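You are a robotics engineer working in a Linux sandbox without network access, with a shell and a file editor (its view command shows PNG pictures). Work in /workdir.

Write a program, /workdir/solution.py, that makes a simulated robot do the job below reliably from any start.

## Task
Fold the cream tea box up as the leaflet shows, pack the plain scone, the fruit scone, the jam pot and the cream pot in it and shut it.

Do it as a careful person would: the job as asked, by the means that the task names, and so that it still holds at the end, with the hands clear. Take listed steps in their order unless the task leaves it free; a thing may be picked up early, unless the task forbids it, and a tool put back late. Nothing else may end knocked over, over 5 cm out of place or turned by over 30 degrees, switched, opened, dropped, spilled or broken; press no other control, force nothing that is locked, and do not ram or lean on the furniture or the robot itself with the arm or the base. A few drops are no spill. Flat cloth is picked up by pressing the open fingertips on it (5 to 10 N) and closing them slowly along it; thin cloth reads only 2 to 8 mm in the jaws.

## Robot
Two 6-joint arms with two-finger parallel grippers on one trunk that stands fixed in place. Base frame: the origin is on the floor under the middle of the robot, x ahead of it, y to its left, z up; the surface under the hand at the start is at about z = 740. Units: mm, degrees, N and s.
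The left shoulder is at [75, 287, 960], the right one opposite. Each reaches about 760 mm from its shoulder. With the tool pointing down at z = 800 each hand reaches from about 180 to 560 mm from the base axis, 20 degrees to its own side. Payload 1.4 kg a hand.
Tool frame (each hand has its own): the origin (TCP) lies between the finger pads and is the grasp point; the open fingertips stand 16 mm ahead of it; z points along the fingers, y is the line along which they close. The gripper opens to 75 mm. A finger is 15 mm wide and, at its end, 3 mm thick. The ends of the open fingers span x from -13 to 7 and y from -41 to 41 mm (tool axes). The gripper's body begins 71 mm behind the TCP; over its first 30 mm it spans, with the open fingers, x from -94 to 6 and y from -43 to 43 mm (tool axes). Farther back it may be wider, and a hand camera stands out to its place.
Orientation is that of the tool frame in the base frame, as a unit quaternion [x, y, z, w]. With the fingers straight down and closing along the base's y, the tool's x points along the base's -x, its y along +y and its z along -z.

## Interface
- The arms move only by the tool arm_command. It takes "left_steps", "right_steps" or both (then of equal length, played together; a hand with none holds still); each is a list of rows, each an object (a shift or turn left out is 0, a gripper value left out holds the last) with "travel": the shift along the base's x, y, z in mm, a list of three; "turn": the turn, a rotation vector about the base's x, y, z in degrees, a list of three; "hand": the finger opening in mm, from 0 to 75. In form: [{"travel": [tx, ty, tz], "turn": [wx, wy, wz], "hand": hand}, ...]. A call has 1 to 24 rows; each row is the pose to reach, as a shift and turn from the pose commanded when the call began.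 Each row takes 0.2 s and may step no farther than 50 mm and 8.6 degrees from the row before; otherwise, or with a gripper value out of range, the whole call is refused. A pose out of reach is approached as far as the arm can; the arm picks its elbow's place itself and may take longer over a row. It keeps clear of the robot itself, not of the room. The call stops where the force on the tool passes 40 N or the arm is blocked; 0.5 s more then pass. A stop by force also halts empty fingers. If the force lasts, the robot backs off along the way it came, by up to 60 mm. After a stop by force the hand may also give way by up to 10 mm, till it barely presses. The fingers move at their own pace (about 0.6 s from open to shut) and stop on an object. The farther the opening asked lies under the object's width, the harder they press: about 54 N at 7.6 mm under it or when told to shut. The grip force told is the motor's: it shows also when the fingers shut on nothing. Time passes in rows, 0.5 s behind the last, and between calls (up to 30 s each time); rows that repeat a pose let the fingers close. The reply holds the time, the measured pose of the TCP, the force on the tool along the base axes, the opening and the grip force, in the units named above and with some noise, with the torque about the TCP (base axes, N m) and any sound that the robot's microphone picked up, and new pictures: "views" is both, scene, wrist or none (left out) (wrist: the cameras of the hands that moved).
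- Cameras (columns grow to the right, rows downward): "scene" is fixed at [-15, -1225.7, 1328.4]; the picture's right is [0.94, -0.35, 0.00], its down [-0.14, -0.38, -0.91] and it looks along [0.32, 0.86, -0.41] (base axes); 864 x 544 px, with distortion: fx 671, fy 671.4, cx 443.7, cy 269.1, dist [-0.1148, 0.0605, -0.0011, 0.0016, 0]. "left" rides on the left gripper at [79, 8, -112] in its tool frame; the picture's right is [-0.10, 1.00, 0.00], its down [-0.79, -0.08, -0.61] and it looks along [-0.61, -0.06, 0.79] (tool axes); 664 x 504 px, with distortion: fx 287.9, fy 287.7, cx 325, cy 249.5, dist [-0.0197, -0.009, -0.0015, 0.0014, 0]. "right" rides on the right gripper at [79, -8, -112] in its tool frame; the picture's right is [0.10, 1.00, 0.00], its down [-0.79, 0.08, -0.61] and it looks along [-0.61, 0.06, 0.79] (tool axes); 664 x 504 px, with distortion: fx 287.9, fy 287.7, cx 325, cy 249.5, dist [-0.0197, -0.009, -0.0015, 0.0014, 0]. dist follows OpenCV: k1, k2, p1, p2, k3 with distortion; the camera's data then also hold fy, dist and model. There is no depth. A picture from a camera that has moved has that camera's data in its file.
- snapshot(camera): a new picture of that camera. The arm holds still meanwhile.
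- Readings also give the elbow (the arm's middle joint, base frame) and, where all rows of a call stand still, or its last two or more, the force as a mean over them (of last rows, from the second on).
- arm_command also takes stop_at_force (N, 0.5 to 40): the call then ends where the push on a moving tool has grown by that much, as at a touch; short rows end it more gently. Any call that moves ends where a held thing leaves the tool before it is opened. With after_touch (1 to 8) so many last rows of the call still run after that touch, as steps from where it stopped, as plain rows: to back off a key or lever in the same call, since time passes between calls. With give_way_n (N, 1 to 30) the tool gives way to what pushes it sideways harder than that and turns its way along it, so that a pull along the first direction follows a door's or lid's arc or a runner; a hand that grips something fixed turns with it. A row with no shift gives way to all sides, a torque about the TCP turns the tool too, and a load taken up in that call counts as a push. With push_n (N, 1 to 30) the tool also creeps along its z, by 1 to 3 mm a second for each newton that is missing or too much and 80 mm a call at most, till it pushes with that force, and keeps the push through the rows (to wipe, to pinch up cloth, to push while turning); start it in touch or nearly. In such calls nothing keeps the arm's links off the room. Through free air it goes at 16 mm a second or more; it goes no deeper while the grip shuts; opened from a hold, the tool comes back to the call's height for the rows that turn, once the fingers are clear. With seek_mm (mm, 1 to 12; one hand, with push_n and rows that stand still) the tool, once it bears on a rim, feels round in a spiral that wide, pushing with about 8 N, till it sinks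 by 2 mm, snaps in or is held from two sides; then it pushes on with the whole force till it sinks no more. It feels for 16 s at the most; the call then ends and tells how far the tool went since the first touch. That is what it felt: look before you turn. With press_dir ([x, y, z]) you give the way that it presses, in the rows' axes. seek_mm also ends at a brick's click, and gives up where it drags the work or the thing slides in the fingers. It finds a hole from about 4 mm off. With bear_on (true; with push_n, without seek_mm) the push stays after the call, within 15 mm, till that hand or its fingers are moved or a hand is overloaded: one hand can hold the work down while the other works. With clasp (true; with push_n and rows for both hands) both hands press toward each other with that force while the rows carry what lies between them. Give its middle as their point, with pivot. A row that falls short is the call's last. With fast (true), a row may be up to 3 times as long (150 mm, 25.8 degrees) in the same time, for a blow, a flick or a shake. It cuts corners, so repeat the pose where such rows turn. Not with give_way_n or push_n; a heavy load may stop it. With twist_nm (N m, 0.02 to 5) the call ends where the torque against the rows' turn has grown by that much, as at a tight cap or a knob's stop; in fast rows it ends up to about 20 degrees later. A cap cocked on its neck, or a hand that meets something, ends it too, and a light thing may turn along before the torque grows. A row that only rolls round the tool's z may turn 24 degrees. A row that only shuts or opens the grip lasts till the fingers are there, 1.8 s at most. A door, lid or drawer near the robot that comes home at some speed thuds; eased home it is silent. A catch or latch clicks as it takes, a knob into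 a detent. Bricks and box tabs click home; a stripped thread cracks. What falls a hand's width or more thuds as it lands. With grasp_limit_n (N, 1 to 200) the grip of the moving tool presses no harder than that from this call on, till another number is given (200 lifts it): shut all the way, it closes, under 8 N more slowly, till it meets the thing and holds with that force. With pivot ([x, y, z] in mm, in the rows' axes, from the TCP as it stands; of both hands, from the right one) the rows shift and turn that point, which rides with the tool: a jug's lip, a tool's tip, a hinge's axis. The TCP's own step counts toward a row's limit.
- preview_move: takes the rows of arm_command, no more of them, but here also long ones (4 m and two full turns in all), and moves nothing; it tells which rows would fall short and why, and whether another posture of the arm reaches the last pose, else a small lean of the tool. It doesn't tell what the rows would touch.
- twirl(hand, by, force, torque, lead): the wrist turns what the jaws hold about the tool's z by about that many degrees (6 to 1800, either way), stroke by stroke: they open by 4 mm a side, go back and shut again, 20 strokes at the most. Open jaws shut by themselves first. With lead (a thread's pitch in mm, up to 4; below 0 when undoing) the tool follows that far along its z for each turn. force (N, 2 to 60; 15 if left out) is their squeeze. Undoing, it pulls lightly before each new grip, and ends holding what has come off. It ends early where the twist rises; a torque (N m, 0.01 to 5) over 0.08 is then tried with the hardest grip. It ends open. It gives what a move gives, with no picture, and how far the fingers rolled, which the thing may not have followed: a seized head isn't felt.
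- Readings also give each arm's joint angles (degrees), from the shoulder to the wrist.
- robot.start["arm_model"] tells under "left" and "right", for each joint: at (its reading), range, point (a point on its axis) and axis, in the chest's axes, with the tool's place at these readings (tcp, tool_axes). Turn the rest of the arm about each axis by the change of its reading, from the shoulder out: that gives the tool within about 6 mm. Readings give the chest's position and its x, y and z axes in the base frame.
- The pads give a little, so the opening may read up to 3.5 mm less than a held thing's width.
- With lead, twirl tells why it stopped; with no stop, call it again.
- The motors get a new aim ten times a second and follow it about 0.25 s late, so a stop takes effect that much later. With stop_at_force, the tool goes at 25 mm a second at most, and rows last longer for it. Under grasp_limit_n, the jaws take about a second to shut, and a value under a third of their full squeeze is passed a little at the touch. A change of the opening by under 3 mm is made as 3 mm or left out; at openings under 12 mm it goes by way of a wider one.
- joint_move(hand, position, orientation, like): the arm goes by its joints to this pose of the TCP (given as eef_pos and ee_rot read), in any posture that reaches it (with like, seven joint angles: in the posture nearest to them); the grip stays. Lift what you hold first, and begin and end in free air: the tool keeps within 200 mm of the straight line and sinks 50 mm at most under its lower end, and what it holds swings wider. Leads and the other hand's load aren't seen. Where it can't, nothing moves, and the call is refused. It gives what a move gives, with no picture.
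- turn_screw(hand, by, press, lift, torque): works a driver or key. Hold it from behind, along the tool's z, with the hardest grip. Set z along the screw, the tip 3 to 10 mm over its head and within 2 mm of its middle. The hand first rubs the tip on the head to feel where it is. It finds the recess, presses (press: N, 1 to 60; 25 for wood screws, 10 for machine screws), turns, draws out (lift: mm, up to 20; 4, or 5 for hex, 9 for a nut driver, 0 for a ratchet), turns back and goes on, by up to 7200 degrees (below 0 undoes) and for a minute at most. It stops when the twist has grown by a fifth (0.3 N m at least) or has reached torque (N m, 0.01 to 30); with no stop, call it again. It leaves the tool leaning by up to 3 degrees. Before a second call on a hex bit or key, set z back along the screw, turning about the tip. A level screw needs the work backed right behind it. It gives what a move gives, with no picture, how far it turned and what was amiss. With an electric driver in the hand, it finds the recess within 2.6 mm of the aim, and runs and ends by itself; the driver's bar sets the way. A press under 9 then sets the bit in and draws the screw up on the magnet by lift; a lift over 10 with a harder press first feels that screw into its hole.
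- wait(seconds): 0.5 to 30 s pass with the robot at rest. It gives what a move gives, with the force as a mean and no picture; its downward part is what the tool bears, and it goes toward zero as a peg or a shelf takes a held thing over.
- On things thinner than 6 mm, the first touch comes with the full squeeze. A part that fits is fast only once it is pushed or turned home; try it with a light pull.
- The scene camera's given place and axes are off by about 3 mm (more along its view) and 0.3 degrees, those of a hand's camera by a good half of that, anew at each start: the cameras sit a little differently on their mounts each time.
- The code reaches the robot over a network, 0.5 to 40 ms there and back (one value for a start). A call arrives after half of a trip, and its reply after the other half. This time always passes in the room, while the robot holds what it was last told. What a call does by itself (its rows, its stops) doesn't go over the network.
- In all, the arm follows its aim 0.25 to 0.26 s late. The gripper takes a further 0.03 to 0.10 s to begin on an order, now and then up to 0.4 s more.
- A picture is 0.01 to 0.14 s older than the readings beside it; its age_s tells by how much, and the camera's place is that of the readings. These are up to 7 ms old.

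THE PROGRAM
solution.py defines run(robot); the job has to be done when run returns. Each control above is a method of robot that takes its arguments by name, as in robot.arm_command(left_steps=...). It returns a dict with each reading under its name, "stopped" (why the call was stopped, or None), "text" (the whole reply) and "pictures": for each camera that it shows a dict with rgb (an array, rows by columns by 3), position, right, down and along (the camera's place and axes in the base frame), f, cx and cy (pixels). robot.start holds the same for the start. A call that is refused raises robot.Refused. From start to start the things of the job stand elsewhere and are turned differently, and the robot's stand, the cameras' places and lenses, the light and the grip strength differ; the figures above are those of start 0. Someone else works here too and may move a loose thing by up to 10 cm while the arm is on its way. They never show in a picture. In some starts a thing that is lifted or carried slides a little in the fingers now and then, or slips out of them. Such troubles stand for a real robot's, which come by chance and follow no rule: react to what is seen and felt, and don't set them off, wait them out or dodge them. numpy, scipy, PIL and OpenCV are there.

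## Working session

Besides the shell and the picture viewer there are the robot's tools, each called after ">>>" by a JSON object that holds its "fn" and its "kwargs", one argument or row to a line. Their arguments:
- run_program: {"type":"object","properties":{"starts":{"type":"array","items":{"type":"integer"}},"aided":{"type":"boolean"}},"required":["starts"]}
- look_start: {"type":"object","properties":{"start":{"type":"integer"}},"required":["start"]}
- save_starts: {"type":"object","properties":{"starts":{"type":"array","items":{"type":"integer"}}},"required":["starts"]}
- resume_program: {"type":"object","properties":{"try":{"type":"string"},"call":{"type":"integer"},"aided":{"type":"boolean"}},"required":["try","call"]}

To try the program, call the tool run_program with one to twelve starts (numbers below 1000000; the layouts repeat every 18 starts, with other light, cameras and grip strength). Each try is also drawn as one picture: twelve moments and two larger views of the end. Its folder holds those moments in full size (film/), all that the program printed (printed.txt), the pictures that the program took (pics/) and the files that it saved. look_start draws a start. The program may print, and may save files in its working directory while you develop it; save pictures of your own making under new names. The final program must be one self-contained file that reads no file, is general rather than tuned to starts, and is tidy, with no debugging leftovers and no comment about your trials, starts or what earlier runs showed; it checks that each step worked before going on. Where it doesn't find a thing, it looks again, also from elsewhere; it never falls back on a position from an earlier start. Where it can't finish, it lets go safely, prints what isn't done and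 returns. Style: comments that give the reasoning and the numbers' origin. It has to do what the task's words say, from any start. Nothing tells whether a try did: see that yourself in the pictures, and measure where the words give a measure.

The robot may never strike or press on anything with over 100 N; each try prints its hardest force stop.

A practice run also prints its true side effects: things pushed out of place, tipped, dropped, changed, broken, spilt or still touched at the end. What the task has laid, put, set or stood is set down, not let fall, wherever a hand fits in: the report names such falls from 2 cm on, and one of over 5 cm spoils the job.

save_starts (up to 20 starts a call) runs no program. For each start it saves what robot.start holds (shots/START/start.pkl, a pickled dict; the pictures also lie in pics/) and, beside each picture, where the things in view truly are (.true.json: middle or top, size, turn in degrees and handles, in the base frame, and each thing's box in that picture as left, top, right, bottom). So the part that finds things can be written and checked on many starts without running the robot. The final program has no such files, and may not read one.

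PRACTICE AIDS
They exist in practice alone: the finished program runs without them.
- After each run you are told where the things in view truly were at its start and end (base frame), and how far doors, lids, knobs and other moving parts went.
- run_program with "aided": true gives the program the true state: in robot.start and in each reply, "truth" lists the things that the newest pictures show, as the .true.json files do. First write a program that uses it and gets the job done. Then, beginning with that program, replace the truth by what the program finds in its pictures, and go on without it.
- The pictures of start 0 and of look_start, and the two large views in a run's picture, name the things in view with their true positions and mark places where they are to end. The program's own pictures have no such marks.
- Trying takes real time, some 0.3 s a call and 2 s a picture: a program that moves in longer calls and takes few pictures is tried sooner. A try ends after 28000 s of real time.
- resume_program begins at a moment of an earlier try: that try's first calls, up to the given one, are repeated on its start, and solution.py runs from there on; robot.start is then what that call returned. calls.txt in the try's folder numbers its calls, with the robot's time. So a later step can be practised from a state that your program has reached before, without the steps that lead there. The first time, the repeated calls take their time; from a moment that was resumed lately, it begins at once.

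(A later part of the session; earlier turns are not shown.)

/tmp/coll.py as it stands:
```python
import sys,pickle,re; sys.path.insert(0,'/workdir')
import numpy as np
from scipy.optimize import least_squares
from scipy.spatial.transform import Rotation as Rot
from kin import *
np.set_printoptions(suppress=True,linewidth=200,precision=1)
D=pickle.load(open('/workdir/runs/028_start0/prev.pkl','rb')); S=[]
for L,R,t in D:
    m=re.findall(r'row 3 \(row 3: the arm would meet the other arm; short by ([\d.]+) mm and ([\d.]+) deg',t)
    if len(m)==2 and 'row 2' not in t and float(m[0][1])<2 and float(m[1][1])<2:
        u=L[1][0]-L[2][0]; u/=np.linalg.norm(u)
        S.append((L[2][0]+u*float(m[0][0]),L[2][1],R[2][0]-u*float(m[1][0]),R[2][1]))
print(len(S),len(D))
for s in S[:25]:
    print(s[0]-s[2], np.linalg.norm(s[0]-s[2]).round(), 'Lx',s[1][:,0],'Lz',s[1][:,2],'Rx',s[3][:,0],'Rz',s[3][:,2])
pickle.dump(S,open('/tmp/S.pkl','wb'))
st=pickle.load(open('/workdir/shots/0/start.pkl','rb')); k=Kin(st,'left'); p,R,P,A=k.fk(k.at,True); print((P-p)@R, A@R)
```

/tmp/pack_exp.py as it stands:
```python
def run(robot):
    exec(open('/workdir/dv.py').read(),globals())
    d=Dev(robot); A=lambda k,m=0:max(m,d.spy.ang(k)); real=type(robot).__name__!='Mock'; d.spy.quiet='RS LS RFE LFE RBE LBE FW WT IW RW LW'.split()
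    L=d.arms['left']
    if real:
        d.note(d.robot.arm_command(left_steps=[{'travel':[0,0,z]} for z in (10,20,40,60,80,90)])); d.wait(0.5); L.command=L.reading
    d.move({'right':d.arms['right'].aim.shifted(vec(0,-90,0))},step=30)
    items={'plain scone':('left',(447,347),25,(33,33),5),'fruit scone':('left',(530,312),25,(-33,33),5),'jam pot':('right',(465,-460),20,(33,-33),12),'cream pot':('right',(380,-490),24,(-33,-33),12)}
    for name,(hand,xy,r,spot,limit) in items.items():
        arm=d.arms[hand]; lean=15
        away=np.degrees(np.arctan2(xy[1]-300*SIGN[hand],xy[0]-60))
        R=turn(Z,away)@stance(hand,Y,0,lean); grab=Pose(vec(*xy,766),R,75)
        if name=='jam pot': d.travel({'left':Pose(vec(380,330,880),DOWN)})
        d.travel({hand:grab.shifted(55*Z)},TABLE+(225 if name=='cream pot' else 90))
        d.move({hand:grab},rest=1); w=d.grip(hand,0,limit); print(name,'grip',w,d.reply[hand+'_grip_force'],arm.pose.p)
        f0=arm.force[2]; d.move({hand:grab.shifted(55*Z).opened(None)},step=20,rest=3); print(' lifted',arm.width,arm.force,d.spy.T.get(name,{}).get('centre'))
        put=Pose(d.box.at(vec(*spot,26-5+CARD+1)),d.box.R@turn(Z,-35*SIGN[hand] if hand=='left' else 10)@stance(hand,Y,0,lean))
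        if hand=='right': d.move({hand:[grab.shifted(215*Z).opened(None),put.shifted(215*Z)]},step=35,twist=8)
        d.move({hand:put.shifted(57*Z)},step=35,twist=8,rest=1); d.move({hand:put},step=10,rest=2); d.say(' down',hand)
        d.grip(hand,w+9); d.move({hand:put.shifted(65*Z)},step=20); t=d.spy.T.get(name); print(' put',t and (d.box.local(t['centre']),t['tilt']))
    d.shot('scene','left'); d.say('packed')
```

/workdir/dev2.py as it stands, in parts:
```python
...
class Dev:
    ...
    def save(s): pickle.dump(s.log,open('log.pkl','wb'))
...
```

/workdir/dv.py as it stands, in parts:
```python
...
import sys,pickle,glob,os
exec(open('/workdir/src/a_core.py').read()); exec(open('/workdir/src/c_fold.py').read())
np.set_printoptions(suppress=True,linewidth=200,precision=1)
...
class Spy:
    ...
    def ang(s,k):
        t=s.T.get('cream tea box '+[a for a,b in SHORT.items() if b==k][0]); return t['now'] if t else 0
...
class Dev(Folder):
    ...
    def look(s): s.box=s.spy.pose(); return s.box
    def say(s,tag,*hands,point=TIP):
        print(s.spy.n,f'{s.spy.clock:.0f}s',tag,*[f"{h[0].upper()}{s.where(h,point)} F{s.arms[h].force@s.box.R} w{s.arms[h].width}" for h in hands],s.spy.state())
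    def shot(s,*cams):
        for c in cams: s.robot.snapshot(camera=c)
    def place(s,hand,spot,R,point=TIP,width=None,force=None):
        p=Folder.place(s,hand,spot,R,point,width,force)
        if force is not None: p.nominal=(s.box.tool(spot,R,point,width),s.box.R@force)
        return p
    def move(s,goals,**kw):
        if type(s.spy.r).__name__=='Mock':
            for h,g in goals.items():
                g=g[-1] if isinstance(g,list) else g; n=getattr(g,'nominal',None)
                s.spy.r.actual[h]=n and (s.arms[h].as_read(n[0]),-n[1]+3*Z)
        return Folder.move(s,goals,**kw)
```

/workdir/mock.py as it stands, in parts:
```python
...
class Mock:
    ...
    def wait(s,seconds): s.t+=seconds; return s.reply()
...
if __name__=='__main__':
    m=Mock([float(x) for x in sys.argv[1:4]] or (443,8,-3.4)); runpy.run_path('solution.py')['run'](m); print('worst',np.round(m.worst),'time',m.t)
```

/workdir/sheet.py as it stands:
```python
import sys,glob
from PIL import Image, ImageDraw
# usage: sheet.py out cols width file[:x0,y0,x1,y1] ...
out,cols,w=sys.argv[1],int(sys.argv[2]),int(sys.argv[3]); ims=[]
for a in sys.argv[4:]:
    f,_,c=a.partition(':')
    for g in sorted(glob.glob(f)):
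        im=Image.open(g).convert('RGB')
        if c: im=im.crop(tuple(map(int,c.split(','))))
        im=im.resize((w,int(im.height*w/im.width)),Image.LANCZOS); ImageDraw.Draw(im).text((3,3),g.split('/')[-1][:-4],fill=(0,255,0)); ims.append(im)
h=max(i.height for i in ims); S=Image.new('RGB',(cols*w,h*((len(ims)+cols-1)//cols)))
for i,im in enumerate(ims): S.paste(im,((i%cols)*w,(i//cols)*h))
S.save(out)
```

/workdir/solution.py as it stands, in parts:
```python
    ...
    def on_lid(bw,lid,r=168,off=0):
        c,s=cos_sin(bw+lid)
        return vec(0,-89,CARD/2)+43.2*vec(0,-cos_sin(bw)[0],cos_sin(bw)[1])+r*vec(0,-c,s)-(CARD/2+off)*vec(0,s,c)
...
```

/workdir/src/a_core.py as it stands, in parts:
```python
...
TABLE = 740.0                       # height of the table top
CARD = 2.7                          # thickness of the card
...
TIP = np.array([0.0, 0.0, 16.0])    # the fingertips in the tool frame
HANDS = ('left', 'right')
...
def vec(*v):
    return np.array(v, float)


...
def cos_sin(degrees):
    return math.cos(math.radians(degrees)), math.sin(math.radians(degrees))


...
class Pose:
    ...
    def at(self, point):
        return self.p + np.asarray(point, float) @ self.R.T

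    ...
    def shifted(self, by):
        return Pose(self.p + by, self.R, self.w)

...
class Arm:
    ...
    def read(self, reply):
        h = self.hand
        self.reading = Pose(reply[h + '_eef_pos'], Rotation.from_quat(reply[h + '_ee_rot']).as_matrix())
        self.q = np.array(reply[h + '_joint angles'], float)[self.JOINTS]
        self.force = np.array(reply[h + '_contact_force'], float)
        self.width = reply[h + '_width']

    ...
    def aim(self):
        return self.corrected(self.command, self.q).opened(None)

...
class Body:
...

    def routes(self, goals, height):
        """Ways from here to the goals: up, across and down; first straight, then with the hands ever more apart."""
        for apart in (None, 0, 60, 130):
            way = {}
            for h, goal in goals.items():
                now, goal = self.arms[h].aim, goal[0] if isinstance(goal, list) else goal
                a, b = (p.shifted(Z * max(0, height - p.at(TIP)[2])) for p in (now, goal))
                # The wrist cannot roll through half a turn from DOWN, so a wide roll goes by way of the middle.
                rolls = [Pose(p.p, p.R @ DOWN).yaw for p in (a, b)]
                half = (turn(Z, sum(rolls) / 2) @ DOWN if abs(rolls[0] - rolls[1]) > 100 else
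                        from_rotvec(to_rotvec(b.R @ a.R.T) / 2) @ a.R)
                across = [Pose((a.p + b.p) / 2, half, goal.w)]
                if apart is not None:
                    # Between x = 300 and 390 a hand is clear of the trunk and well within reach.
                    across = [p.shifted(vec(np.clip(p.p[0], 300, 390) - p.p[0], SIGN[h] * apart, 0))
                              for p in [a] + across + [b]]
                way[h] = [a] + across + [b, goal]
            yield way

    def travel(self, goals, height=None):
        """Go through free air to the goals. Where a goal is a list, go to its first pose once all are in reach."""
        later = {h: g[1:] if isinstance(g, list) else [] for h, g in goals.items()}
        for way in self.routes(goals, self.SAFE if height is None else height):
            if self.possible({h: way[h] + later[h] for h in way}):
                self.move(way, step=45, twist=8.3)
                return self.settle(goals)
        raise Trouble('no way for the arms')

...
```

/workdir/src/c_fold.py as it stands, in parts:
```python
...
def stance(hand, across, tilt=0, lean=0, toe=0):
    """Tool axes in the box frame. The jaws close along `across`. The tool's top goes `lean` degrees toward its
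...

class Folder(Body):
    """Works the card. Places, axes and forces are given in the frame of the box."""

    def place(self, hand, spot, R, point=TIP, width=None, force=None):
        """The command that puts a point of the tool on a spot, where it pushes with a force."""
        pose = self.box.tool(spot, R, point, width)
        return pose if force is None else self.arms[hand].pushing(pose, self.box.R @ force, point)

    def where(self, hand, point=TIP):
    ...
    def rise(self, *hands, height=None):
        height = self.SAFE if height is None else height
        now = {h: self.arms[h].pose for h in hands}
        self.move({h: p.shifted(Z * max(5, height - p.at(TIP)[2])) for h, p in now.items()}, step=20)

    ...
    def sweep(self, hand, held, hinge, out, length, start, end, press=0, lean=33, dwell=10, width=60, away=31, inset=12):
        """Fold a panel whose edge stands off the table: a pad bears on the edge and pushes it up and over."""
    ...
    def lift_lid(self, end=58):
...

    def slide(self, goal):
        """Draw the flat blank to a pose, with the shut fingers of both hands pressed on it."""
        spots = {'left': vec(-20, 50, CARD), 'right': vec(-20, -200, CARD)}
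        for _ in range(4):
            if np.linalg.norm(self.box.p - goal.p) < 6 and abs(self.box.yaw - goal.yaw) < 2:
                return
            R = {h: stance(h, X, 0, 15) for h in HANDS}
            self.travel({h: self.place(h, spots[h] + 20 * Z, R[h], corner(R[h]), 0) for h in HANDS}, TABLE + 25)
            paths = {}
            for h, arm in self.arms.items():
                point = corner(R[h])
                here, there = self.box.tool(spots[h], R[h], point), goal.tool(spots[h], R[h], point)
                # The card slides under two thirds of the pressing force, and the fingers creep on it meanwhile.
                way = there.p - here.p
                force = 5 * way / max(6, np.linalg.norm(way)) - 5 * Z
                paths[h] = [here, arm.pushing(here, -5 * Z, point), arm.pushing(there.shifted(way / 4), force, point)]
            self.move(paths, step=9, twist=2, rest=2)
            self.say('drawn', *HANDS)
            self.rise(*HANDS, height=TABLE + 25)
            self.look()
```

```bash
cd /workdir
python3 - <<'E'
s=open('src/c_fold.py').read()
s=s.replace('''class Folder(Body):''','''def on_lid(wall, lid, r=168, off=0):
    """A point on the lid's outer face, r from its crease, for these angles of the back wall and the lid."""
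    (c, s), (cw, sw) = cos_sin(wall + lid), cos_sin(wall)
    return vec(0, -89, CARD / 2) + 43.2 * vec(0, -cw, sw) + r * vec(0, -c, s) - (CARD / 2 + off) * vec(0, s, c)


class Folder(Body):''')
s=s.replace('''    def slide(self, goal):''','''    def behind_lid(self, wall, lid, width=0, r=148, off=0, force=None):
        """The right hand with its front finger on the lid's outer face, or under its edge while the lid lies low."""
        tilt = np.interp(wall + lid, (35, 75), (55, 30))
        off += 20 * cos_sin(max(0, 100 - tilt - wall - lid))[1]
        return self.place('right', on_lid(wall, lid, r, off), stance('right', -Y, tilt), vec(0, width / 2 + 3, TIP[2]),
                          width, force)

    def raise_lid(self):
        self.travel({'right': self.behind_lid(12, 0, off=12)}, TABLE + 150)
        up = [(20, 2), (35, 5), (50, 7), (65, 9), (80, 10), (90, 12), (90, 20)]
        self.move({'right': [self.behind_lid(*a) for a in up]}, step=16)
        self.wait(5)
        self.say('up', 'right')
        self.move({'right': [self.behind_lid(80, 10), self.behind_lid(60, 5), self.behind_lid(45, 0, off=20)]}, step=22)
        self.move(self.lift_off, step=8)

    def slide(self, goal):''')
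open('src/c_fold.py','w').write(s)
p=open('/tmp/pack_exp.py').read()
body=p[p.index("    items={"):]
open('solution.py','w').write('''def run(robot):
    exec(open('/workdir/dv.py').read(),globals())
    d=Dev(robot); A=lambda k,m=0:max(m,d.spy.ang(k)); real=type(robot).__name__!='Mock'; d.spy.quiet='RS LS RFE LFE RBE LBE FW WT IW'.split()
    d.sweep('right',(0,-175),vec(0,-300.2,CARD/2),-Y,34,A('FL',18),108,lean=5,width=34,away=42,inset=8); d.look(); d.say('FL')
    d.sweep('right',(-30,-178),vec(79.5,-268,CARD/2),X,33.5,A('LW',12),143,width=34,away=42,inset=8); d.look(); d.say('LW')
    d.lift_lid(); d.raise_lid(); d.rise('left'); d.look(); d.say('raised')
    d.move({'right':d.arms['right'].aim.shifted(vec(0,-70,0))},step=30)
'''+body.replace("d.shot('scene','left'); ",""))
E
python3 mock.py 403 14 -5.8 | grep -v '^[0-9]'
```

```text
plain scone grip 0 0 [446.8 346.9 765.8]
 lifted 0 [0. 0. 0.] None
 put None
fruit scone grip 0 0 [529.7 311.9 765.8]
 lifted 0 [0. 0. 0.] None
 put None
jam pot grip 0 0 [ 464.8 -459.7  765.6]
 lifted 0 [0. 0. 0.] None
 put None
cream pot grip 0 0 [ 379.8 -489.6  765.6]
 lifted 0 [0. 0. 0.] None
 put None
worst [27. 68.  3.] time 163.50000000000003
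```

>>> {"fn": "resume_program", "kwargs": {
  "try": "061_start0",
  "call": 203,
  "aided": true
}}

```text
start 0: the program ran to its end; ended at 649 s after 80 calls; force stops 0; side effects: none; picture: runs/067_start0/film.png
truly, at the start (base frame, mm): cream tea box middle [443.0, 8.0, 741.0], turned 176.0 degrees; plain scone middle [447.0, 347.0, 760.0], turned 157.0 degrees; cream tea box inside top [442.0, 6.0, 743.0], turned 176.0 degrees; fruit scone middle [530.0, 312.0, 760.0], turned -163.0 degrees; jam pot middle [465.0, -460.0, 760.0], turned 110.0 degrees; cream pot middle [380.0, -490.0, 759.0], turned 110.0 degrees; cream tea box right back ear middle [330.0, -95.0, 741.0], turned to 0.0 degrees (shut 90.0, open 0.0); cream tea box right lid wing middle [333.0, -205.0, 741.0], turned to 0.0 degrees (shut 90.0, open 0.0); cream tea box right front ear middle [344.0, 127.0, 741.0], turned to -0.0 degrees (shut 90.0, open 0.0); cream tea box right side middle [337.0, 15.0, 741.0], turned to 0.0 degrees (shut 90.0, open 0.0); cream tea box lid middle [429.0, -208.0, 741.0], turned to 0.0 degrees (shut 90.0, open 0.0); cream tea box back wall middle [436.0, -103.0, 741.0], turned to -0.0 degrees (shut 90.0, open 0.0); cream tea box front wall middle [450.0, 118.0, 741.0], turned to -0.0 degrees (shut 90.0, open 0.0); cream tea box wall top middle [451.0, 143.0, 741.0], turned to 0.0 degrees (shut 90.0, open 0.0); cream tea box lid flap middle [423.0, -309.0, 741.0], turned to 0.0 degrees (shut 90.0, open 0.0); cream tea box inner wall middle [453.0, 168.0, 741.0], turned to 0.0 degrees (shut 90.0, open 0.0)
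truly, at the end (base frame, mm): cream tea box middle [404.0, 11.0, 741.0], turned 172.0 degrees; plain scone middle [442.0, 37.0, 758.0], turned 109.0 degrees; cream tea box inside top [404.0, 10.0, 743.0], turned 172.0 degrees; fruit scone middle [375.0, 50.0, 758.0], turned 153.0 degrees; jam pot middle [434.0, -24.0, 758.0], turned 134.0 degrees; cream pot middle [369.0, -15.0, 757.0], turned 142.0 degrees; cream tea box right side middle [320.0, 23.0, 763.0], turned to 89.2 degrees (shut 90.0, open 0.0); cream tea box right back ear middle [333.0, -67.0, 763.0], turned to 87.3 degrees (shut 90.0, open 0.0); cream tea box back wall middle [389.0, -98.0, 745.0], turned to 8.8 degrees (shut 90.0, open 0.0); cream tea box left back ear middle [452.0, -81.0, 763.0], turned to 92.6 degrees (shut 90.0, open 0.0); cream tea box wall top middle [416.0, 97.0, 785.0], turned to 88.4 degrees (shut 90.0, open 0.0); cream tea box inner wall middle [415.0, 93.0, 764.0], turned to 90.7 degrees (shut 90.0, open 0.0); cream tea box right front ear middle [359.0, 104.0, 763.0], turned to 89.5 degrees (shut 90.0, open 0.0); cream tea box left side middle [487.0, 0.0, 763.0], turned to 90.1 degrees (shut 90.0, open 0.0); cream tea box front wall middle [416.0, 100.0, 763.0], turned to 89.3 degrees (shut 90.0, open 0.0); scone tray middle [488.0, 329.0, 745.0], turned -113.0 degrees
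truly, parts that move: cream tea box right back ear turns from 90 (shut) to 0 (open) degrees: 0 at the start, -6.1 to 147.7 on the way, 87.3 at the end; cream tea box right lid wing turns from 90 (shut) to 0 (open) degrees: 0 at the start, 0 to 149.8 on the way, 89.1 at the end; cream tea box right front ear turns from 90 (shut) to 0 (open) degrees: -0 at the start, -0 to 89.5 on the way, 89.5 at the end; cream tea box right side turns from 90 (shut) to 0 (open) degrees: 0 at the start, 0 to 89.4 on the way, 89.2 at the end; cream tea box lid turns from 90 (shut) to 0 (open) degrees: 0 at the start, -10.8 to 9.9 on the way, -3.2 at the end; cream tea box back wall turns from 90 (shut) to 0 (open) degrees: -0 at the start, -19.6 to 8.8 on the way, 8.8 at the end; cream tea box front wall turns from 90 (shut) to 0 (open) degrees: -0 at the start, -0 to 89.5 on the way, 89.3 at the end; cream tea box wall top turns from 90 (shut) to 0 (open) degrees: 0 at the start, 0 to 88.5 on the way, 88.4 at the end
7 492s held R[   0.1 -285.1   27. ] F[-1.4 -3.9  0.1] w34.4 box[403.  14.] -5.8 z742 tilt1 BW=-3 LID=3 FL=118 RW=89 LW=47
10 497s FL box[403.  14.] -5.8 z743 tilt1 BW=-4 LID=3 FL=69 RW=89 LW=47
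17 521s held R[  55.  -272.    11.9] F[ 3.7 -0.2  1.5] w34.4 box[405.  13.] -7.5 z743 tilt1 BW=-4 LID=3 FL=69 RW=89 LW=148
20 527s LW box[405.  12.] -7.5 z743 tilt1 BW=-4 LID=3 FL=69 RW=89 LW=88
24 534s grasp 2.3 R[ -79.9 -225.5   15.1] F[ 0.  -0.1  0.2] w2.3 box[404.  12.] -8.0 z743 tilt1 LID=3 FL=69 RW=89 LW=88?
28 544s lifted R[ -80.2 -149.5  120.1] F[-1.5 -1.3 -6.4] w2.3 box[404.  12.] -8.0 BW=57~ FL=69 RW=90 LW=88?
31 548s let go R[ -79.  -218.6  119.1] F[ 1.2 -0.1 -0.7] w30.4 box[404.  12.] -8.0 BW=20~ FL=69 RW=89 LW=88?
36 564s up R[ -0.4 -42.7 182.2] F[-1.6 -1.2 -0.3] w0.0 box[404.  11.] -8.0 BW=9 LID=-5? FL=59? RW=89? LW=88?
39 570s raised box[404.  11.] -8.0 BW=9~ LID=-3 FL=57 RW=89? LW=88
plain scone grip 44.5 8.1 [446.1 344.1 766.4]
 lifted 42.3 [ 0.  -0.2 -1.1] [447.0, 343.0, 813.0]
47 586s  down L[36.1 29.9 10.1] F[-0.5  0.   1.1] w42.3 box[404.  11.] -8.0 BW=9 LID=5~ FL=57 RW=89? LW=88?
 put (array([34. , 31.1, 18. ]), 0)
fruit scone grip 43.6 9.6 [529.6 309.7 765.4]
 lifted 42.3 [ 1.7  0.2 -1.7] [530.0, 309.0, 814.0]
56 602s  down L[-30.2  29.4   9.8] F[ 0.5 -0.4  1.1] w42.3 box[404.  11.] -8.0 BW=9 LID=5~ FL=57 RW=89? LW=88?
 put (array([-34.2,  34.6,  18. ]), 0)
jam pot grip 38.5 11.7 [ 465.9 -460.6  764.7]
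 lifted 38.5 [ 0.7  0.2 -2. ] [465.0, -461.0, 815.0]
68 625s  down R[ 37.1 -30.9   9.1] F[0.6 0.3 0. ] w38.5 box[404.  11.] -8.0 BW=9 LID=-3? FL=57? RW=89? LW=88?
 put (array([ 34.6, -30.5,  18. ]), 0)
cream pot grip 47.0 10.1 [ 382.2 -488.3  766.2]
 lifted 47.0 [-0.2 -0.2 -1.4] [380.0, -488.0, 812.0]
78 646s  down R[-29.1 -31.8   9.8] F[-1.  -0.  -0.1] w47.0 box[404.  11.] -8.0 BW=9 LID=-3? FL=57? RW=89? LW=88?
 put (array([-31. , -30.6,  17. ]), 0)
80 649s packed box[404.  11.] -8.0 BW=9 LID=-3? FL=57? RW=89? LW=88?
```

```bash
cd /workdir
python3 - <<'E'
s=open('src/c_fold.py').read()
s=s.replace("self.travel({'right': self.behind_lid(12, 0, off=12)}, TABLE + 150)\n        up = [","self.travel({'right': self.behind_lid(8, 0, r=195)}, TABLE + 150)\n        up = [(8, 0), ")
s=s.replace('''    def slide(self, goal):''','''    def shut(self, wall):
        R = stance('left', Y, 22)

        def guide(y, z, force=0):
            return self.place('left', vec(0, y, z), R, vec(0, -3, TIP[2]), 0, -Y * force)

        self.travel({'right': self.behind_lid(wall - 8, 5, 75, 195), 'left': guide(97, 60)}, TABLE + 225)
        self.move({'right': self.behind_lid(wall - 8, 5, 75), 'left': guide(94, 25)})
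        self.move({'right': [self.behind_lid(*a, 75) for a in ((55, 9), (70, 10), (90, 12), (90, 30))]}, step=16)
        self.say('upright', *HANDS)
        self.move({'right': [self.behind_lid(90, 45, 75, 115), self.behind_lid(90, 58, 75, 66, force=-2 * Z)],
                   'left': [guide(112, 50)]})
        self.say('slid', *HANDS)
        self.move({'right': self.behind_lid(86, 78, 75, 66, force=vec(0, 1, -2.5))}, step=5, rest=1)
        self.say('low', *HANDS)
        self.move({'right': self.behind_lid(86, 78, 75, 66, force=vec(0, 3.5, -3.5)), 'left': guide(76, 50, 3.5)}, step=6, rest=2)
        self.say('flap in', *HANDS)
        self.shot('scene', 'left')
        self.move({'right': self.behind_lid(87, 86, 75, 66, force=vec(0, 3.5, -7))}, step=3, rest=2)
        self.say('entered', *HANDS)
        self.move({'right': self.behind_lid(87, 86, 75, 66, force=vec(0, 0, -7)), 'left': guide(105, 60)}, rest=1)
        self.say('guide off', *HANDS)
        self.move({'right': self.behind_lid(90, 90, 75, 66, force=vec(0, 0, -16))}, step=4, rest=1)
        self.say('home', *HANDS)
        self.wait(12)
        self.move({'right': [self.behind_lid(90, 90, 75, 64), self.behind_lid(90, 90, 75, 58, 50)]}, step=8)

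    def slide(self, goal):''')
open('src/c_fold.py','w').write(s)
open('solution.py','w').write('''def run(robot):
    exec(open('/workdir/dv.py').read(),globals())
    d=Dev(robot); A=lambda k,m=0:max(m,d.spy.ang(k)); real=type(robot).__name__!='Mock'; d.spy.quiet='RS LS RFE LFE RBE LBE FW WT IW'.split()
    d.travel({'right':d.behind_lid(5,0,r=200)},TABLE+100); d.move({'right':[d.behind_lid(*a) for a in ((5,0),(20,2),(35,5),(50,7),(65,9),(80,10),(90,12))]},step=16); d.wait(4)
    d.move({'right': [d.behind_lid(80, 10), d.behind_lid(60, 5), d.behind_lid(45, 0, off=20), d.behind_lid(35, 0, r=200)]}, step=22); d.look(); d.say('raised')
    d.shut(A('BW',40)); d.say('off'); d.wait(5); d.say('5 s'); d.wait(20); d.say('25 s'); d.shot('scene','left')
''')
E
python3 mock.py 404 11 -8 | grep -v '^[0-9]'; tail -2 runs/067_start0/calls.txt
```

```text
worst [54. 81.  3.] time 77.4
282 647.5 s arm_command
283 648.8 s arm_command
```

>>> {"fn": "resume_program", "kwargs": {
  "try": "067_start0",
  "call": 283,
  "aided": true
}}

```text
start 0: the program crashed; ended at 667 s after 10 calls; force stops 0; side effects: none; picture: runs/068_start0/film.png
truly, at the start (base frame, mm): cream tea box middle [443.0, 8.0, 741.0], turned 176.0 degrees; plain scone middle [447.0, 347.0, 760.0], turned 157.0 degrees; cream tea box inside top [442.0, 6.0, 743.0], turned 176.0 degrees; fruit scone middle [530.0, 312.0, 760.0], turned -163.0 degrees; jam pot middle [465.0, -460.0, 760.0], turned 110.0 degrees; cream pot middle [380.0, -490.0, 759.0], turned 110.0 degrees; cream tea box right back ear middle [330.0, -95.0, 741.0], turned to 0.0 degrees (shut 90.0, open 0.0); cream tea box right lid wing middle [333.0, -205.0, 741.0], turned to 0.0 degrees (shut 90.0, open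 0.0); cream tea box right front ear middle [344.0, 127.0, 741.0], turned to -0.0 degrees (shut 90.0, open 0.0); cream tea box right side middle [337.0, 15.0, 741.0], turned to 0.0 degrees (shut 90.0, open 0.0); cream tea box lid middle [429.0, -208.0, 741.0], turned to 0.0 degrees (shut 90.0, open 0.0); cream tea box back wall middle [436.0, -103.0, 741.0], turned to -0.0 degrees (shut 90.0, open 0.0); cream tea box front wall middle [450.0, 118.0, 741.0], turned to -0.0 degrees (shut 90.0, open 0.0); cream tea box wall top middle [451.0, 143.0, 741.0], turned to 0.0 degrees (shut 90.0, open 0.0); cream tea box lid flap middle [423.0, -309.0, 741.0], turned to 0.0 degrees (shut 90.0, open 0.0); cream tea box inner wall middle [453.0, 168.0, 741.0], turned to 0.0 degrees (shut 90.0, open 0.0)
truly, at the end (base frame, mm): cream tea box middle [423.0, 107.0, 741.0], turned 171.0 degrees; plain scone middle [460.0, 131.0, 758.0], turned 108.0 degrees; cream tea box inside top [422.0, 105.0, 743.0], turned 171.0 degrees; fruit scone middle [393.0, 145.0, 758.0], turned 151.0 degrees; jam pot middle [451.0, 70.0, 758.0], turned 133.0 degrees; cream pot middle [386.0, 80.0, 757.0], turned 140.0 degrees; cream tea box lid flap middle [376.0, -184.0, 815.0], turned to 69.2 degrees (shut 90.0, open 0.0); cream tea box right front ear middle [380.0, 201.0, 763.0], turned to 89.5 degrees (shut 90.0, open 0.0); scone tray middle [488.0, 329.0, 745.0], turned -113.0 degrees; cream tea box wall top middle [436.0, 192.0, 785.0], turned to 88.4 degrees (shut 90.0, open 0.0); cream tea box front wall middle [437.0, 195.0, 763.0], turned to 89.3 degrees (shut 90.0, open 0.0); cream tea box inner wall middle [436.0, 188.0, 764.0], turned to 90.7 degrees (shut 90.0, open 0.0); cream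 tea box lid middle [389.0, -102.0, 776.0], turned to -2.1 degrees (shut 90.0, open 0.0); cream tea box right lid wing middle [311.0, -88.0, 793.0], turned to 89.1 degrees (shut 90.0, open 0.0); cream tea box left lid wing middle [468.0, -113.0, 793.0], turned to 88.2 degrees (shut 90.0, open 0.0); preserves tray middle [422.0, -475.0, 745.0], turned 110.0 degrees
truly, parts that move: cream tea box right back ear turns from 90 (shut) to 0 (open) degrees: 0 at the start, 0 to 87.4 on the way, 87.3 at the end; cream tea box right lid wing turns from 90 (shut) to 0 (open) degrees: 0 at the start, 0 to 89.8 on the way, 89.1 at the end; cream tea box right front ear turns from 90 (shut) to 0 (open) degrees: -0 at the start, -0 to 89.5 on the way, 89.5 at the end; cream tea box right side turns from 90 (shut) to 0 (open) degrees: 0 at the start, 0 to 89.4 on the way, 89.2 at the end; cream tea box lid turns from 90 (shut) to 0 (open) degrees: 0 at the start, -4.8 to 10.3 on the way, -2.1 at the end; cream tea box back wall turns from 90 (shut) to 0 (open) degrees: -0 at the start, -3.6 to 57.2 on the way, 56.9 at the end; cream tea box front wall turns from 90 (shut) to 0 (open) degrees: -0 at the start, -0 to 89.3 on the way, 89.3 at the end; cream tea box wall top turns from 90 (shut) to 0 (open) degrees: 0 at the start, 0 to 88.4 on the way, 88.4 at the end
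6 667s raised box[423. 107.] -9.2 BW=17~ LID=-2 FL=69 RW=89 LW=88
   ! 7 preview_move ['left hand would fall short: row 3 (row 3: joint 4 at its end (1 is at the shoulder); short by 12.0 mm and 2.0 degrees; another posture of the arm reaches the last pose)']
   ! 8 preview_move ['left hand would fall short: row 5 (row 5: joint 4 at its end (1 is at the shoulder); short by 9.0 mm and 0.0 degrees; another posture of the arm reaches the last pose)']
   ! 9 preview_move ['left hand would fall short: row 5 (row 5: joint 4 at its end (1 is at the shoulder); short by 19.0 mm and 0.0 degrees; another posture of the arm reaches the last pose)', 'right hand would fall short: row 2, 3 (row 2: joint 4 at its end (1 is at the shoulder
   ! 10 preview_move ['left hand would fall short: row 4, 5 (row 4: joint 4 at its end (1 is at the shoulder); short by 59.0 mm and 12.0 degrees; another posture of the arm reaches the last pose)', 'right hand would fall short: row 2, 3, 4 (row 2: joint 4 at its end (1 is at the s
Traceback (most recent call last):
  File "solution.py", line 6, in run
    d.shut(A('BW',40)); d.say('off'); d.wait(5); d.say('5 s'); d.wait(20); d.say('25 s'); d.shot('scene','left')
    ~~~~~~^^^^^^^^^^^^
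  File "<string>", line 299, in shut
  File "<string>", line 268, in travel
<run_path>.Trouble: no way for the arms
```

```bash
cd /workdir
python3 - <<'E'
s=open('src/a_core.py').read()
s=s.replace("a, b = (p.shifted(Z * max(0, height - p.at(TIP)[2])) for p in (now, goal))","a, b = (p.shifted(Z * max(0, heights.get(h, self.SAFE) - p.at(TIP)[2])) for p in (now, goal))")
s=s.replace("def routes(self, goals, height):","def routes(self, goals, heights):")
s=s.replace("def travel(self, goals, height=None):","def travel(self, goals, **heights):")
s=s.replace("self.routes(goals, self.SAFE if height is None else height)","self.routes(goals, heights)")
open('src/a_core.py','w').write(s)
s=open('src/c_fold.py').read()
s=s.replace("r=195)}, TABLE + 150)","r=195)}, right=TABLE + 150)")
s=s.replace("for h in HANDS}, TABLE + 25)","for h in HANDS}, left=TABLE + 25, right=TABLE + 25)")
s=s.replace('''        self.travel({'right': self.behind_lid(wall - 8, 5, 75, 195), 'left': guide(97, 60)}, TABLE + 225)
        self.move({'right': self.behind_lid(wall - 8, 5, 75), 'left': guide(94, 25)})
        self.move({'right': [self.behind_lid(*a, 75) for a in ((55, 9), (70, 10), (90, 12), (90, 30))]}, step=16)
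''','''        low = max(5, wall - 10)
        self.travel({'right': self.behind_lid(low, 0, r=200), 'left': guide(100, 60)}, right=TABLE + 225)
        self.move({'right': self.behind_lid(low, 0), 'left': [guide(100, 25), guide(92, 25)]})
        self.move({'right': [self.behind_lid(a, a / 7) for a in np.linspace(low, 70, 4)] +
                   [self.behind_lid(80, 11, 40), self.behind_lid(90, 12, 75), self.behind_lid(90, 30, 75)]}, step=16)
''')
open('src/c_fold.py','w').write(s)
open('solution.py','w').write('''def run(robot):
    exec(open('/workdir/dv.py').read(),globals())
    d=Dev(robot); A=lambda k,m=0:max(m,d.spy.ang(k)); real=type(robot).__name__!='Mock'; d.spy.quiet='RS LS RFE LFE RBE LBE FW WT IW'.split()
    d.shut(A('BW',9)); d.say('off'); d.wait(5); d.say('5 s'); d.wait(20); d.say('25 s'); d.shot('scene','left')
''')
E
python3 mock.py 404 11 -8 | grep -v '^[0-9]'
```

```text
   ! 1 preview_move ['would fall short row 3 apart/trunk/margin [432. 130.  -2.] at left[419. 120. 822.] right[ 351. -337.  979.]']
   ! 2 preview_move ['would fall short row 4 apart/trunk/margin [426. 130.  -2.] at left[389. 121. 822.] right[ 351. -337.  979.]']
   ! 3 preview_move ['would fall short row 4 apart/trunk/margin [489. 143.  -2.] at left[368. 173. 859.] right[ 341. -359.  987.]']
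   ! 4 preview_move ['would fall short row 4 apart/trunk/margin [576. 137.  -3.] at left[347. 235. 897.] right[ 331. -391.  994.]']Traceback (most recent call last):
  File "/workdir/mock.py", line 48, in <module>
    m=Mock([float(x) for x in sys.argv[1:4]] or (443,8,-3.4)); runpy.run_path('solution.py')['run'](m); print('worst',np.round(m.worst),'time',m.t)
                                                               ~~~~~~~~~~~~~~~~~~~~~~~~~~~~~~~~~~~~^^^
  File "solution.py", line 4, in run
    d.shut(A('BW',9)); d.say('off'); d.wait(5); d.say('5 s'); d.wait(20); d.say('25 s'); d.shot('scene','left')
    ~~~~~~^^^^^^^^^^^
  File "<string>", line 300, in shut
  File "<string>", line 268, in travel
<run_path>.Trouble: no way for the arms
```

>>> {"fn": "resume_program", "kwargs": {
  "try": "067_start0",
  "call": 283,
  "aided": true
}}

```text
start 0: the program crashed; ended at 649 s after 4 calls; force stops 0; side effects: none; picture: runs/069_start0/film.png
truly, at the start (base frame, mm): cream tea box middle [443.0, 8.0, 741.0], turned 176.0 degrees; plain scone middle [447.0, 347.0, 760.0], turned 157.0 degrees; cream tea box inside top [442.0, 6.0, 743.0], turned 176.0 degrees; fruit scone middle [530.0, 312.0, 760.0], turned -163.0 degrees; jam pot middle [465.0, -460.0, 760.0], turned 110.0 degrees; cream pot middle [380.0, -490.0, 759.0], turned 110.0 degrees; cream tea box right back ear middle [330.0, -95.0, 741.0], turned to 0.0 degrees (shut 90.0, open 0.0); cream tea box right lid wing middle [333.0, -205.0, 741.0], turned to 0.0 degrees (shut 90.0, open 0.0); cream tea box right front ear middle [344.0, 127.0, 741.0], turned to -0.0 degrees (shut 90.0, open 0.0); cream tea box right side middle [337.0, 15.0, 741.0], turned to 0.0 degrees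 (shut 90.0, open 0.0); cream tea box lid middle [429.0, -208.0, 741.0], turned to 0.0 degrees (shut 90.0, open 0.0); cream tea box back wall middle [436.0, -103.0, 741.0], turned to -0.0 degrees (shut 90.0, open 0.0); cream tea box front wall middle [450.0, 118.0, 741.0], turned to -0.0 degrees (shut 90.0, open 0.0); cream tea box wall top middle [451.0, 143.0, 741.0], turned to 0.0 degrees (shut 90.0, open 0.0); cream tea box lid flap middle [423.0, -309.0, 741.0], turned to 0.0 degrees (shut 90.0, open 0.0); cream tea box inner wall middle [453.0, 168.0, 741.0], turned to 0.0 degrees (shut 90.0, open 0.0)
truly, at the end (base frame, mm): cream tea box middle [404.0, 11.0, 741.0], turned 172.0 degrees; plain scone middle [442.0, 37.0, 758.0], turned 109.0 degrees; cream tea box inside top [404.0, 10.0, 743.0], turned 172.0 degrees; fruit scone middle [375.0, 50.0, 758.0], turned 153.0 degrees; jam pot middle [434.0, -24.0, 758.0], turned 134.0 degrees; cream pot middle [369.0, -15.0, 757.0], turned 142.0 degrees; cream tea box right side middle [320.0, 23.0, 763.0], turned to 89.2 degrees (shut 90.0, open 0.0); cream tea box right back ear middle [333.0, -67.0, 763.0], turned to 87.3 degrees (shut 90.0, open 0.0); cream tea box back wall middle [389.0, -98.0, 745.0], turned to 8.8 degrees (shut 90.0, open 0.0); cream tea box left back ear middle [452.0, -81.0, 763.0], turned to 92.6 degrees (shut 90.0, open 0.0); cream tea box wall top middle [416.0, 97.0, 785.0], turned to 88.4 degrees (shut 90.0, open 0.0); cream tea box inner wall middle [415.0, 93.0, 764.0], turned to 90.7 degrees (shut 90.0, open 0.0); cream tea box right front ear middle [359.0, 104.0, 763.0], turned to 89.5 degrees (shut 90.0, open 0.0); cream tea box left side middle [487.0, 0.0, 763.0], turned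 to 90.1 degrees (shut 90.0, open 0.0); cream tea box front wall middle [416.0, 100.0, 763.0], turned to 89.3 degrees (shut 90.0, open 0.0); scone tray middle [488.0, 329.0, 745.0], turned -113.0 degrees
truly, parts that move: cream tea box right back ear turns from 90 (shut) to 0 (open) degrees: 0 at the start, 0 to 87.3 on the way, 87.3 at the end; cream tea box right lid wing turns from 90 (shut) to 0 (open) degrees: 0 at the start, 0 to 89.1 on the way, 89.1 at the end; cream tea box right front ear turns from 90 (shut) to 0 (open) degrees: -0 at the start, -0 to 89.5 on the way, 89.5 at the end; cream tea box right side turns from 90 (shut) to 0 (open) degrees: 0 at the start, 0 to 89.2 on the way, 89.2 at the end; cream tea box lid turns from 90 (shut) to 0 (open) degrees: 0 at the start, 0 to 0 on the way, 0 at the end; cream tea box back wall turns from 90 (shut) to 0 (open) degrees: -0 at the start, -0 to 8.8 on the way, 8.8 at the end; cream tea box front wall turns from 90 (shut) to 0 (open) degrees: -0 at the start, -0 to 89.3 on the way, 89.3 at the end; cream tea box wall top turns from 90 (shut) to 0 (open) degrees: 0 at the start, 0 to 88.4 on the way, 88.4 at the end
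   ! 1 preview_move ['right hand would fall short: row 3 (row 3: joint 4 at its end (1 is at the shoulder); short by 7.0 mm and 1.0 degrees; another posture of the arm reaches the last pose)']
   ! 2 preview_move ['right hand would fall short: row 4, 5 (row 4: joint 4 at its end (1 is at the shoulder); short by 7.0 mm and 1.0 degrees; another posture of the arm reaches the last pose)']
   ! 3 preview_move ['right hand would fall short: row 4, 5 (row 4: joint 4 at its end (1 is at the shoulder); short by 41.0 mm and 7.0 degrees; another posture of the arm reaches the last pose)']
   ! 4 preview_move ['right hand would fall short: row 4, 5 (row 4: joint 4 at its end (1 is at the shoulder); short by 82.0 mm and 14.0 degrees; another posture of the arm reaches the last pose)']
Traceback (most recent call last):
  File "solution.py", line 4, in run
    d.shut(A('BW',9)); d.say('off'); d.wait(5); d.say('5 s'); d.wait(20); d.say('25 s'); d.shot('scene','left')
    ~~~~~~^^^^^^^^^^^
  File "<string>", line 300, in shut
  File "<string>", line 268, in travel
<run_path>.Trouble: no way for the arms
```

```bash
cd /workdir; python3 - <<'E'
s=open('src/c_fold.py').read()
s=s.replace('''        self.travel({'right': self.behind_lid(low, 0, r=200), 'left': guide(100, 60)}, right=TABLE + 225)
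''','''        start = self.behind_lid(low, 0, r=200)
        above = self.place('right', vec(0, on_lid(low, 0, 210)[1] - 15, 215), stance('right', -Y, 10), width=0)
        self.travel({'right': above, 'left': guide(100, 60)}, right=TABLE + 215)
        self.move({'right': start}, step=40, twist=8)
''')
open('src/c_fold.py','w').write(s)
E
python3 mock.py 404 11 -8 | grep -v '^[0-9]'
```

```text
worst [54. 81.  3.] time 64.0
```

>>> {"fn": "resume_program", "kwargs": {
  "try": "067_start0",
  "call": 283,
  "aided": true
}}

```text
start 0: the program ran to its end; ended at 717 s after 20 calls; force stops 0; side effects: none; picture: runs/070_start0/film.png
truly, at the start (base frame, mm): cream tea box middle [443.0, 8.0, 741.0], turned 176.0 degrees; plain scone middle [447.0, 347.0, 760.0], turned 157.0 degrees; cream tea box inside top [442.0, 6.0, 743.0], turned 176.0 degrees; fruit scone middle [530.0, 312.0, 760.0], turned -163.0 degrees; jam pot middle [465.0, -460.0, 760.0], turned 110.0 degrees; cream pot middle [380.0, -490.0, 759.0], turned 110.0 degrees; cream tea box right back ear middle [330.0, -95.0, 741.0], turned to 0.0 degrees (shut 90.0, open 0.0); cream tea box right lid wing middle [333.0, -205.0, 741.0], turned to 0.0 degrees (shut 90.0, open 0.0); cream tea box right front ear middle [344.0, 127.0, 741.0], turned to -0.0 degrees (shut 90.0, open 0.0); cream tea box right side middle [337.0, 15.0, 741.0], turned to 0.0 degrees (shut 90.0, open 0.0); cream tea box lid middle [429.0, -208.0, 741.0], turned to 0.0 degrees (shut 90.0, open 0.0); cream tea box back wall middle [436.0, -103.0, 741.0], turned to -0.0 degrees (shut 90.0, open 0.0); cream tea box front wall middle [450.0, 118.0, 741.0], turned to -0.0 degrees (shut 90.0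, open 0.0); cream tea box wall top middle [451.0, 143.0, 741.0], turned to 0.0 degrees (shut 90.0, open 0.0); cream tea box lid flap middle [423.0, -309.0, 741.0], turned to 0.0 degrees (shut 90.0, open 0.0); cream tea box inner wall middle [453.0, 168.0, 741.0], turned to 0.0 degrees (shut 90.0, open 0.0)
truly, at the end (base frame, mm): cream tea box middle [406.0, 21.0, 741.0], turned 172.0 degrees; cream tea box wall top middle [418.0, 106.0, 785.0], turned to 88.3 degrees (shut 90.0, open 0.0); cream tea box front wall middle [418.0, 109.0, 763.0], turned to 89.3 degrees (shut 90.0, open 0.0); cream tea box inner wall middle [417.0, 102.0, 764.0], turned to 90.7 degrees (shut 90.0, open 0.0); cream tea box lid flap middle [417.0, 98.0, 761.0], turned to 85.4 degrees (shut 90.0, open 0.0); cream tea box back wall middle [393.0, -68.0, 763.0], turned to 87.7 degrees (shut 90.0, open 0.0); cream tea box right front ear middle [361.0, 114.0, 763.0], turned to 89.5 degrees (shut 90.0, open 0.0); cream tea box right back ear middle [334.0, -56.0, 763.0], turned to 89.4 degrees (shut 90.0, open 0.0); cream tea box lid middle [405.0, 14.0, 782.0], turned to 94.3 degrees (shut 90.0, open 0.0); cream tea box right lid wing middle [326.0, 28.0, 765.0], turned to 88.5 degrees (shut 90.0, open 0.0); cream tea box left lid wing middle [484.0, 5.0, 765.0], turned to 87.8 degrees (shut 90.0, open 0.0); cream tea box right side middle [322.0, 33.0, 763.0], turned to 89.5 degrees (shut 90.0, open 0.0); cream tea box left side middle [489.0, 9.0, 763.0], turned to 90.0 degrees (shut 90.0, open 0.0); scone tray middle [488.0, 329.0, 745.0], turned -113.0 degrees; box leaflet middle [702.0, -88.0, 873.0], turned -92.0 degrees; preserves tray middle [422.0, -475.0, 745.0], turned 110.0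 degrees
truly, parts that move: cream tea box right back ear turns from 90 (shut) to 0 (open) degrees: 0 at the start, 0 to 91 on the way, 89.4 at the end; cream tea box right lid wing turns from 90 (shut) to 0 (open) degrees: 0 at the start, 0 to 89.1 on the way, 88.5 at the end; cream tea box right front ear turns from 90 (shut) to 0 (open) degrees: -0 at the start, -0 to 89.5 on the way, 89.5 at the end; cream tea box right side turns from 90 (shut) to 0 (open) degrees: 0 at the start, 0 to 89.5 on the way, 89.5 at the end; cream tea box lid turns from 90 (shut) to 0 (open) degrees: 0 at the start, -3.2 to 94.3 on the way, 94.3 at the end; cream tea box back wall turns from 90 (shut) to 0 (open) degrees: -0 at the start, -0 to 90.7 on the way, 87.7 at the end; cream tea box front wall turns from 90 (shut) to 0 (open) degrees: -0 at the start, -0 to 89.3 on the way, 89.3 at the end; cream tea box wall top turns from 90 (shut) to 0 (open) degrees: 0 at the start, 0 to 88.4 on the way, 88.3 at the end
6 662s upright L[-1.3 95.5 25.3] F[-0.   0.9  0.6] w0.0 R[ -1.6 -52.9 154. ] F[-2.8 -2.3 -0.1] w74.9 box[405.  15.] -7.5 BW=91 LID=26 FL=57 RW=89 LW=88
7 664s slid L[ -1.8 114.3  47.2] F[0.7 0.8 0. ] w0.0 R[ -2.1 -69.8  61.5] F[-3.4 -0.5  2.9] w75.1 box[405.  15.] -7.5 BW=91 LID=53 FL=57 RW=89 LW=88
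8 666s low L[ -1.7 114.3  47.3] F[ 0.5 -1.  -0.8] w0.0 R[ -2.4 -63.9  45.8] F[-1.3 -1.   2.3] w75.1 box[405.  15.] -7.5 BW=91 LID=68 FL=57 RW=89 LW=88
9 669s flap in L[-0.5 72.3 50.3] F[ 0.7  2.3 -1.4] w0.0 R[ -2.4 -61.6  47.2] F[-1.6 -5.   6.3] w74.9 box[406.  17.] -8.0 BW=91 LID=66 FL=105 RW=89 LW=88
12 671s entered L[-0.3 75.4 48.5] F[ 0.6  3.3 -3.1] w0.0 R[ -3.  -55.9  40.3] F[ 0.9 -6.2 15.2] w75.1 box[406.  22.] -8.0 BW=91 LID=69 FL=113 RW=89 LW=88
13 672s guide off L[ -0.6 106.2  57.1] F[ 2.  -0.8  0.1] w0.0 R[ -1.9 -65.6  28.5] F[0.1 0.1 3.4] w75.1 box[406.  21.] -8.0 BW=87 LID=90 FL=89 RW=89 LW=88
14 675s home L[ -0.6 106.2  57.1] F[ 2.1 -0.9  0.4] w0.0 R[ -5.6 -66.9  20.1] F[ 1.3 -3.3 19.2] w75.1 box[406.  20.] -8.0 BW=91 LID=92 FL=89 RW=88 LW=88?
16 690s off box[406.  21.] -8.0 BW=88 LID=94 FL=85 RW=88 LW=88
17 696s 5 s box[406.  21.] -8.0 BW=88 LID=94 FL=85 RW=88 LW=88
18 716s 25 s box[406.  21.] -8.0 BW=88 LID=94 FL=85 RW=88 LW=88
```

```bash
cd /workdir; cp src/c_fold.py /tmp/c_fold_070.py; ls runs/070_start0/pics; python3 - <<'E'
from PIL import Image
import glob
f=sorted(glob.glob('runs/070_start0/pics/*.png')); print(f)
sc=[x for x in f if 'scene' in x]; l=[x for x in f if 'left' in x]
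W=Image.new('RGB',(1500,1000))
for i,x in enumerate(sc): W.paste(Image.open(x).crop((320,120,560,320)).resize((600,500),Image.LANCZOS),(0,500*i))
for i,x in enumerate(l): W.paste(Image.open(x),(620,500*i))
W.crop((0,0,1290,1000)).save('/tmp/a.png')
E
```

```text
346_scene.json
346_scene.png
347_left.json
347_left.png
356_scene.json
356_scene.png
357_left.json
357_left.png
['runs/070_start0/pics/346_scene.png', 'runs/070_start0/pics/347_left.png', 'runs/070_start0/pics/356_scene.png', 'runs/070_start0/pics/357_left.png']
```

View /tmp/a.png

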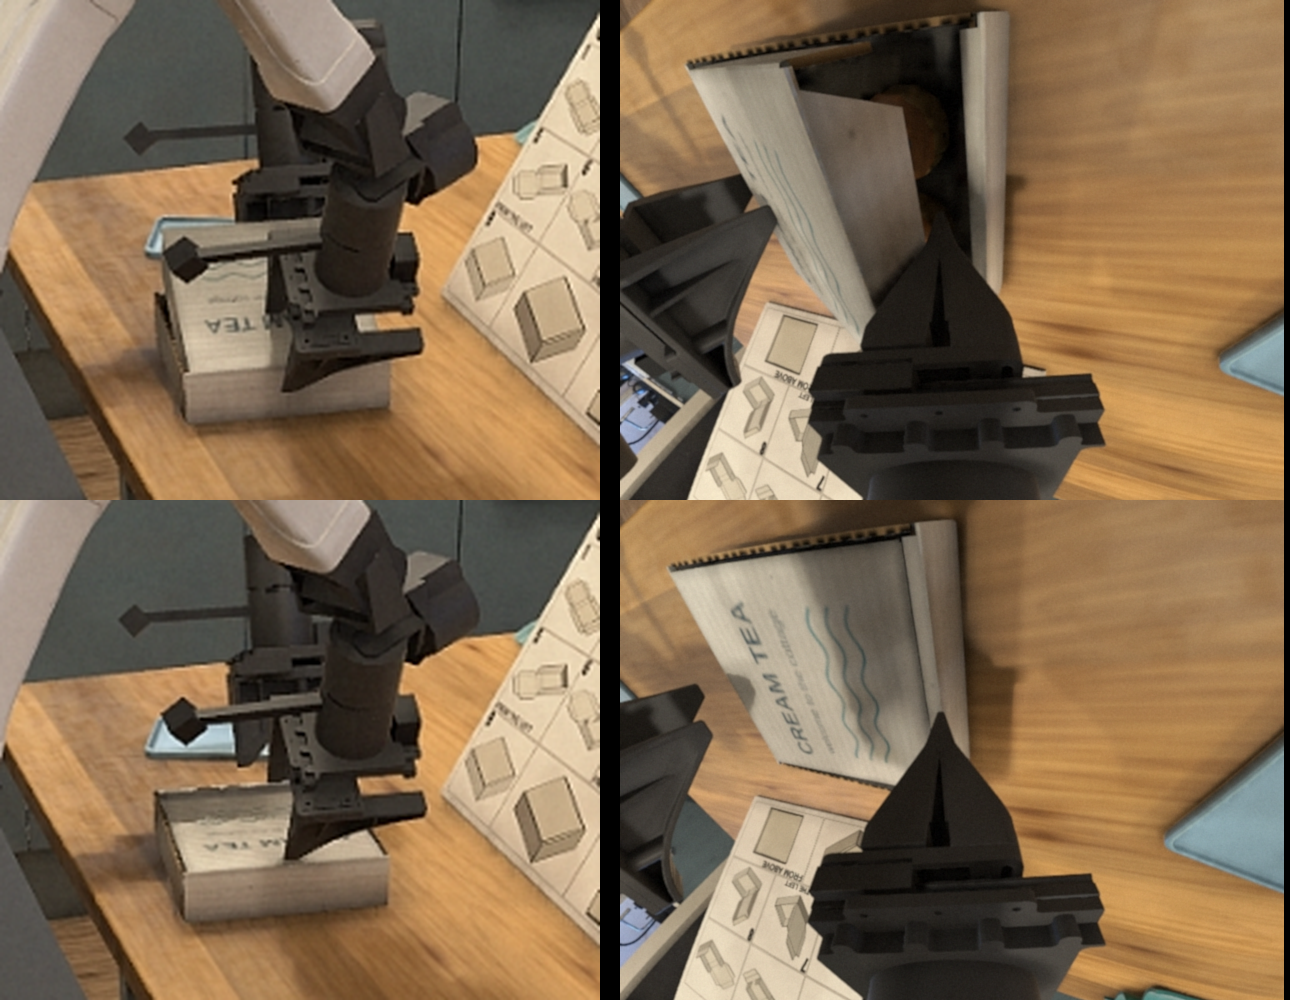

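```bash
cd /workdir
python3 sheet.py /tmp/a.png 4 430 'shots/[0-9]/pics/000_scene.png' 'shots/1[0-7]/pics/000_scene.png'; python3 sheet.py /tmp/b.png 6 280 'shots/[0-9]/pics/000_[lr]*.png' 'shots/1[0-7]/pics/000_[lr]*.png'
```

```text
(no output)
```

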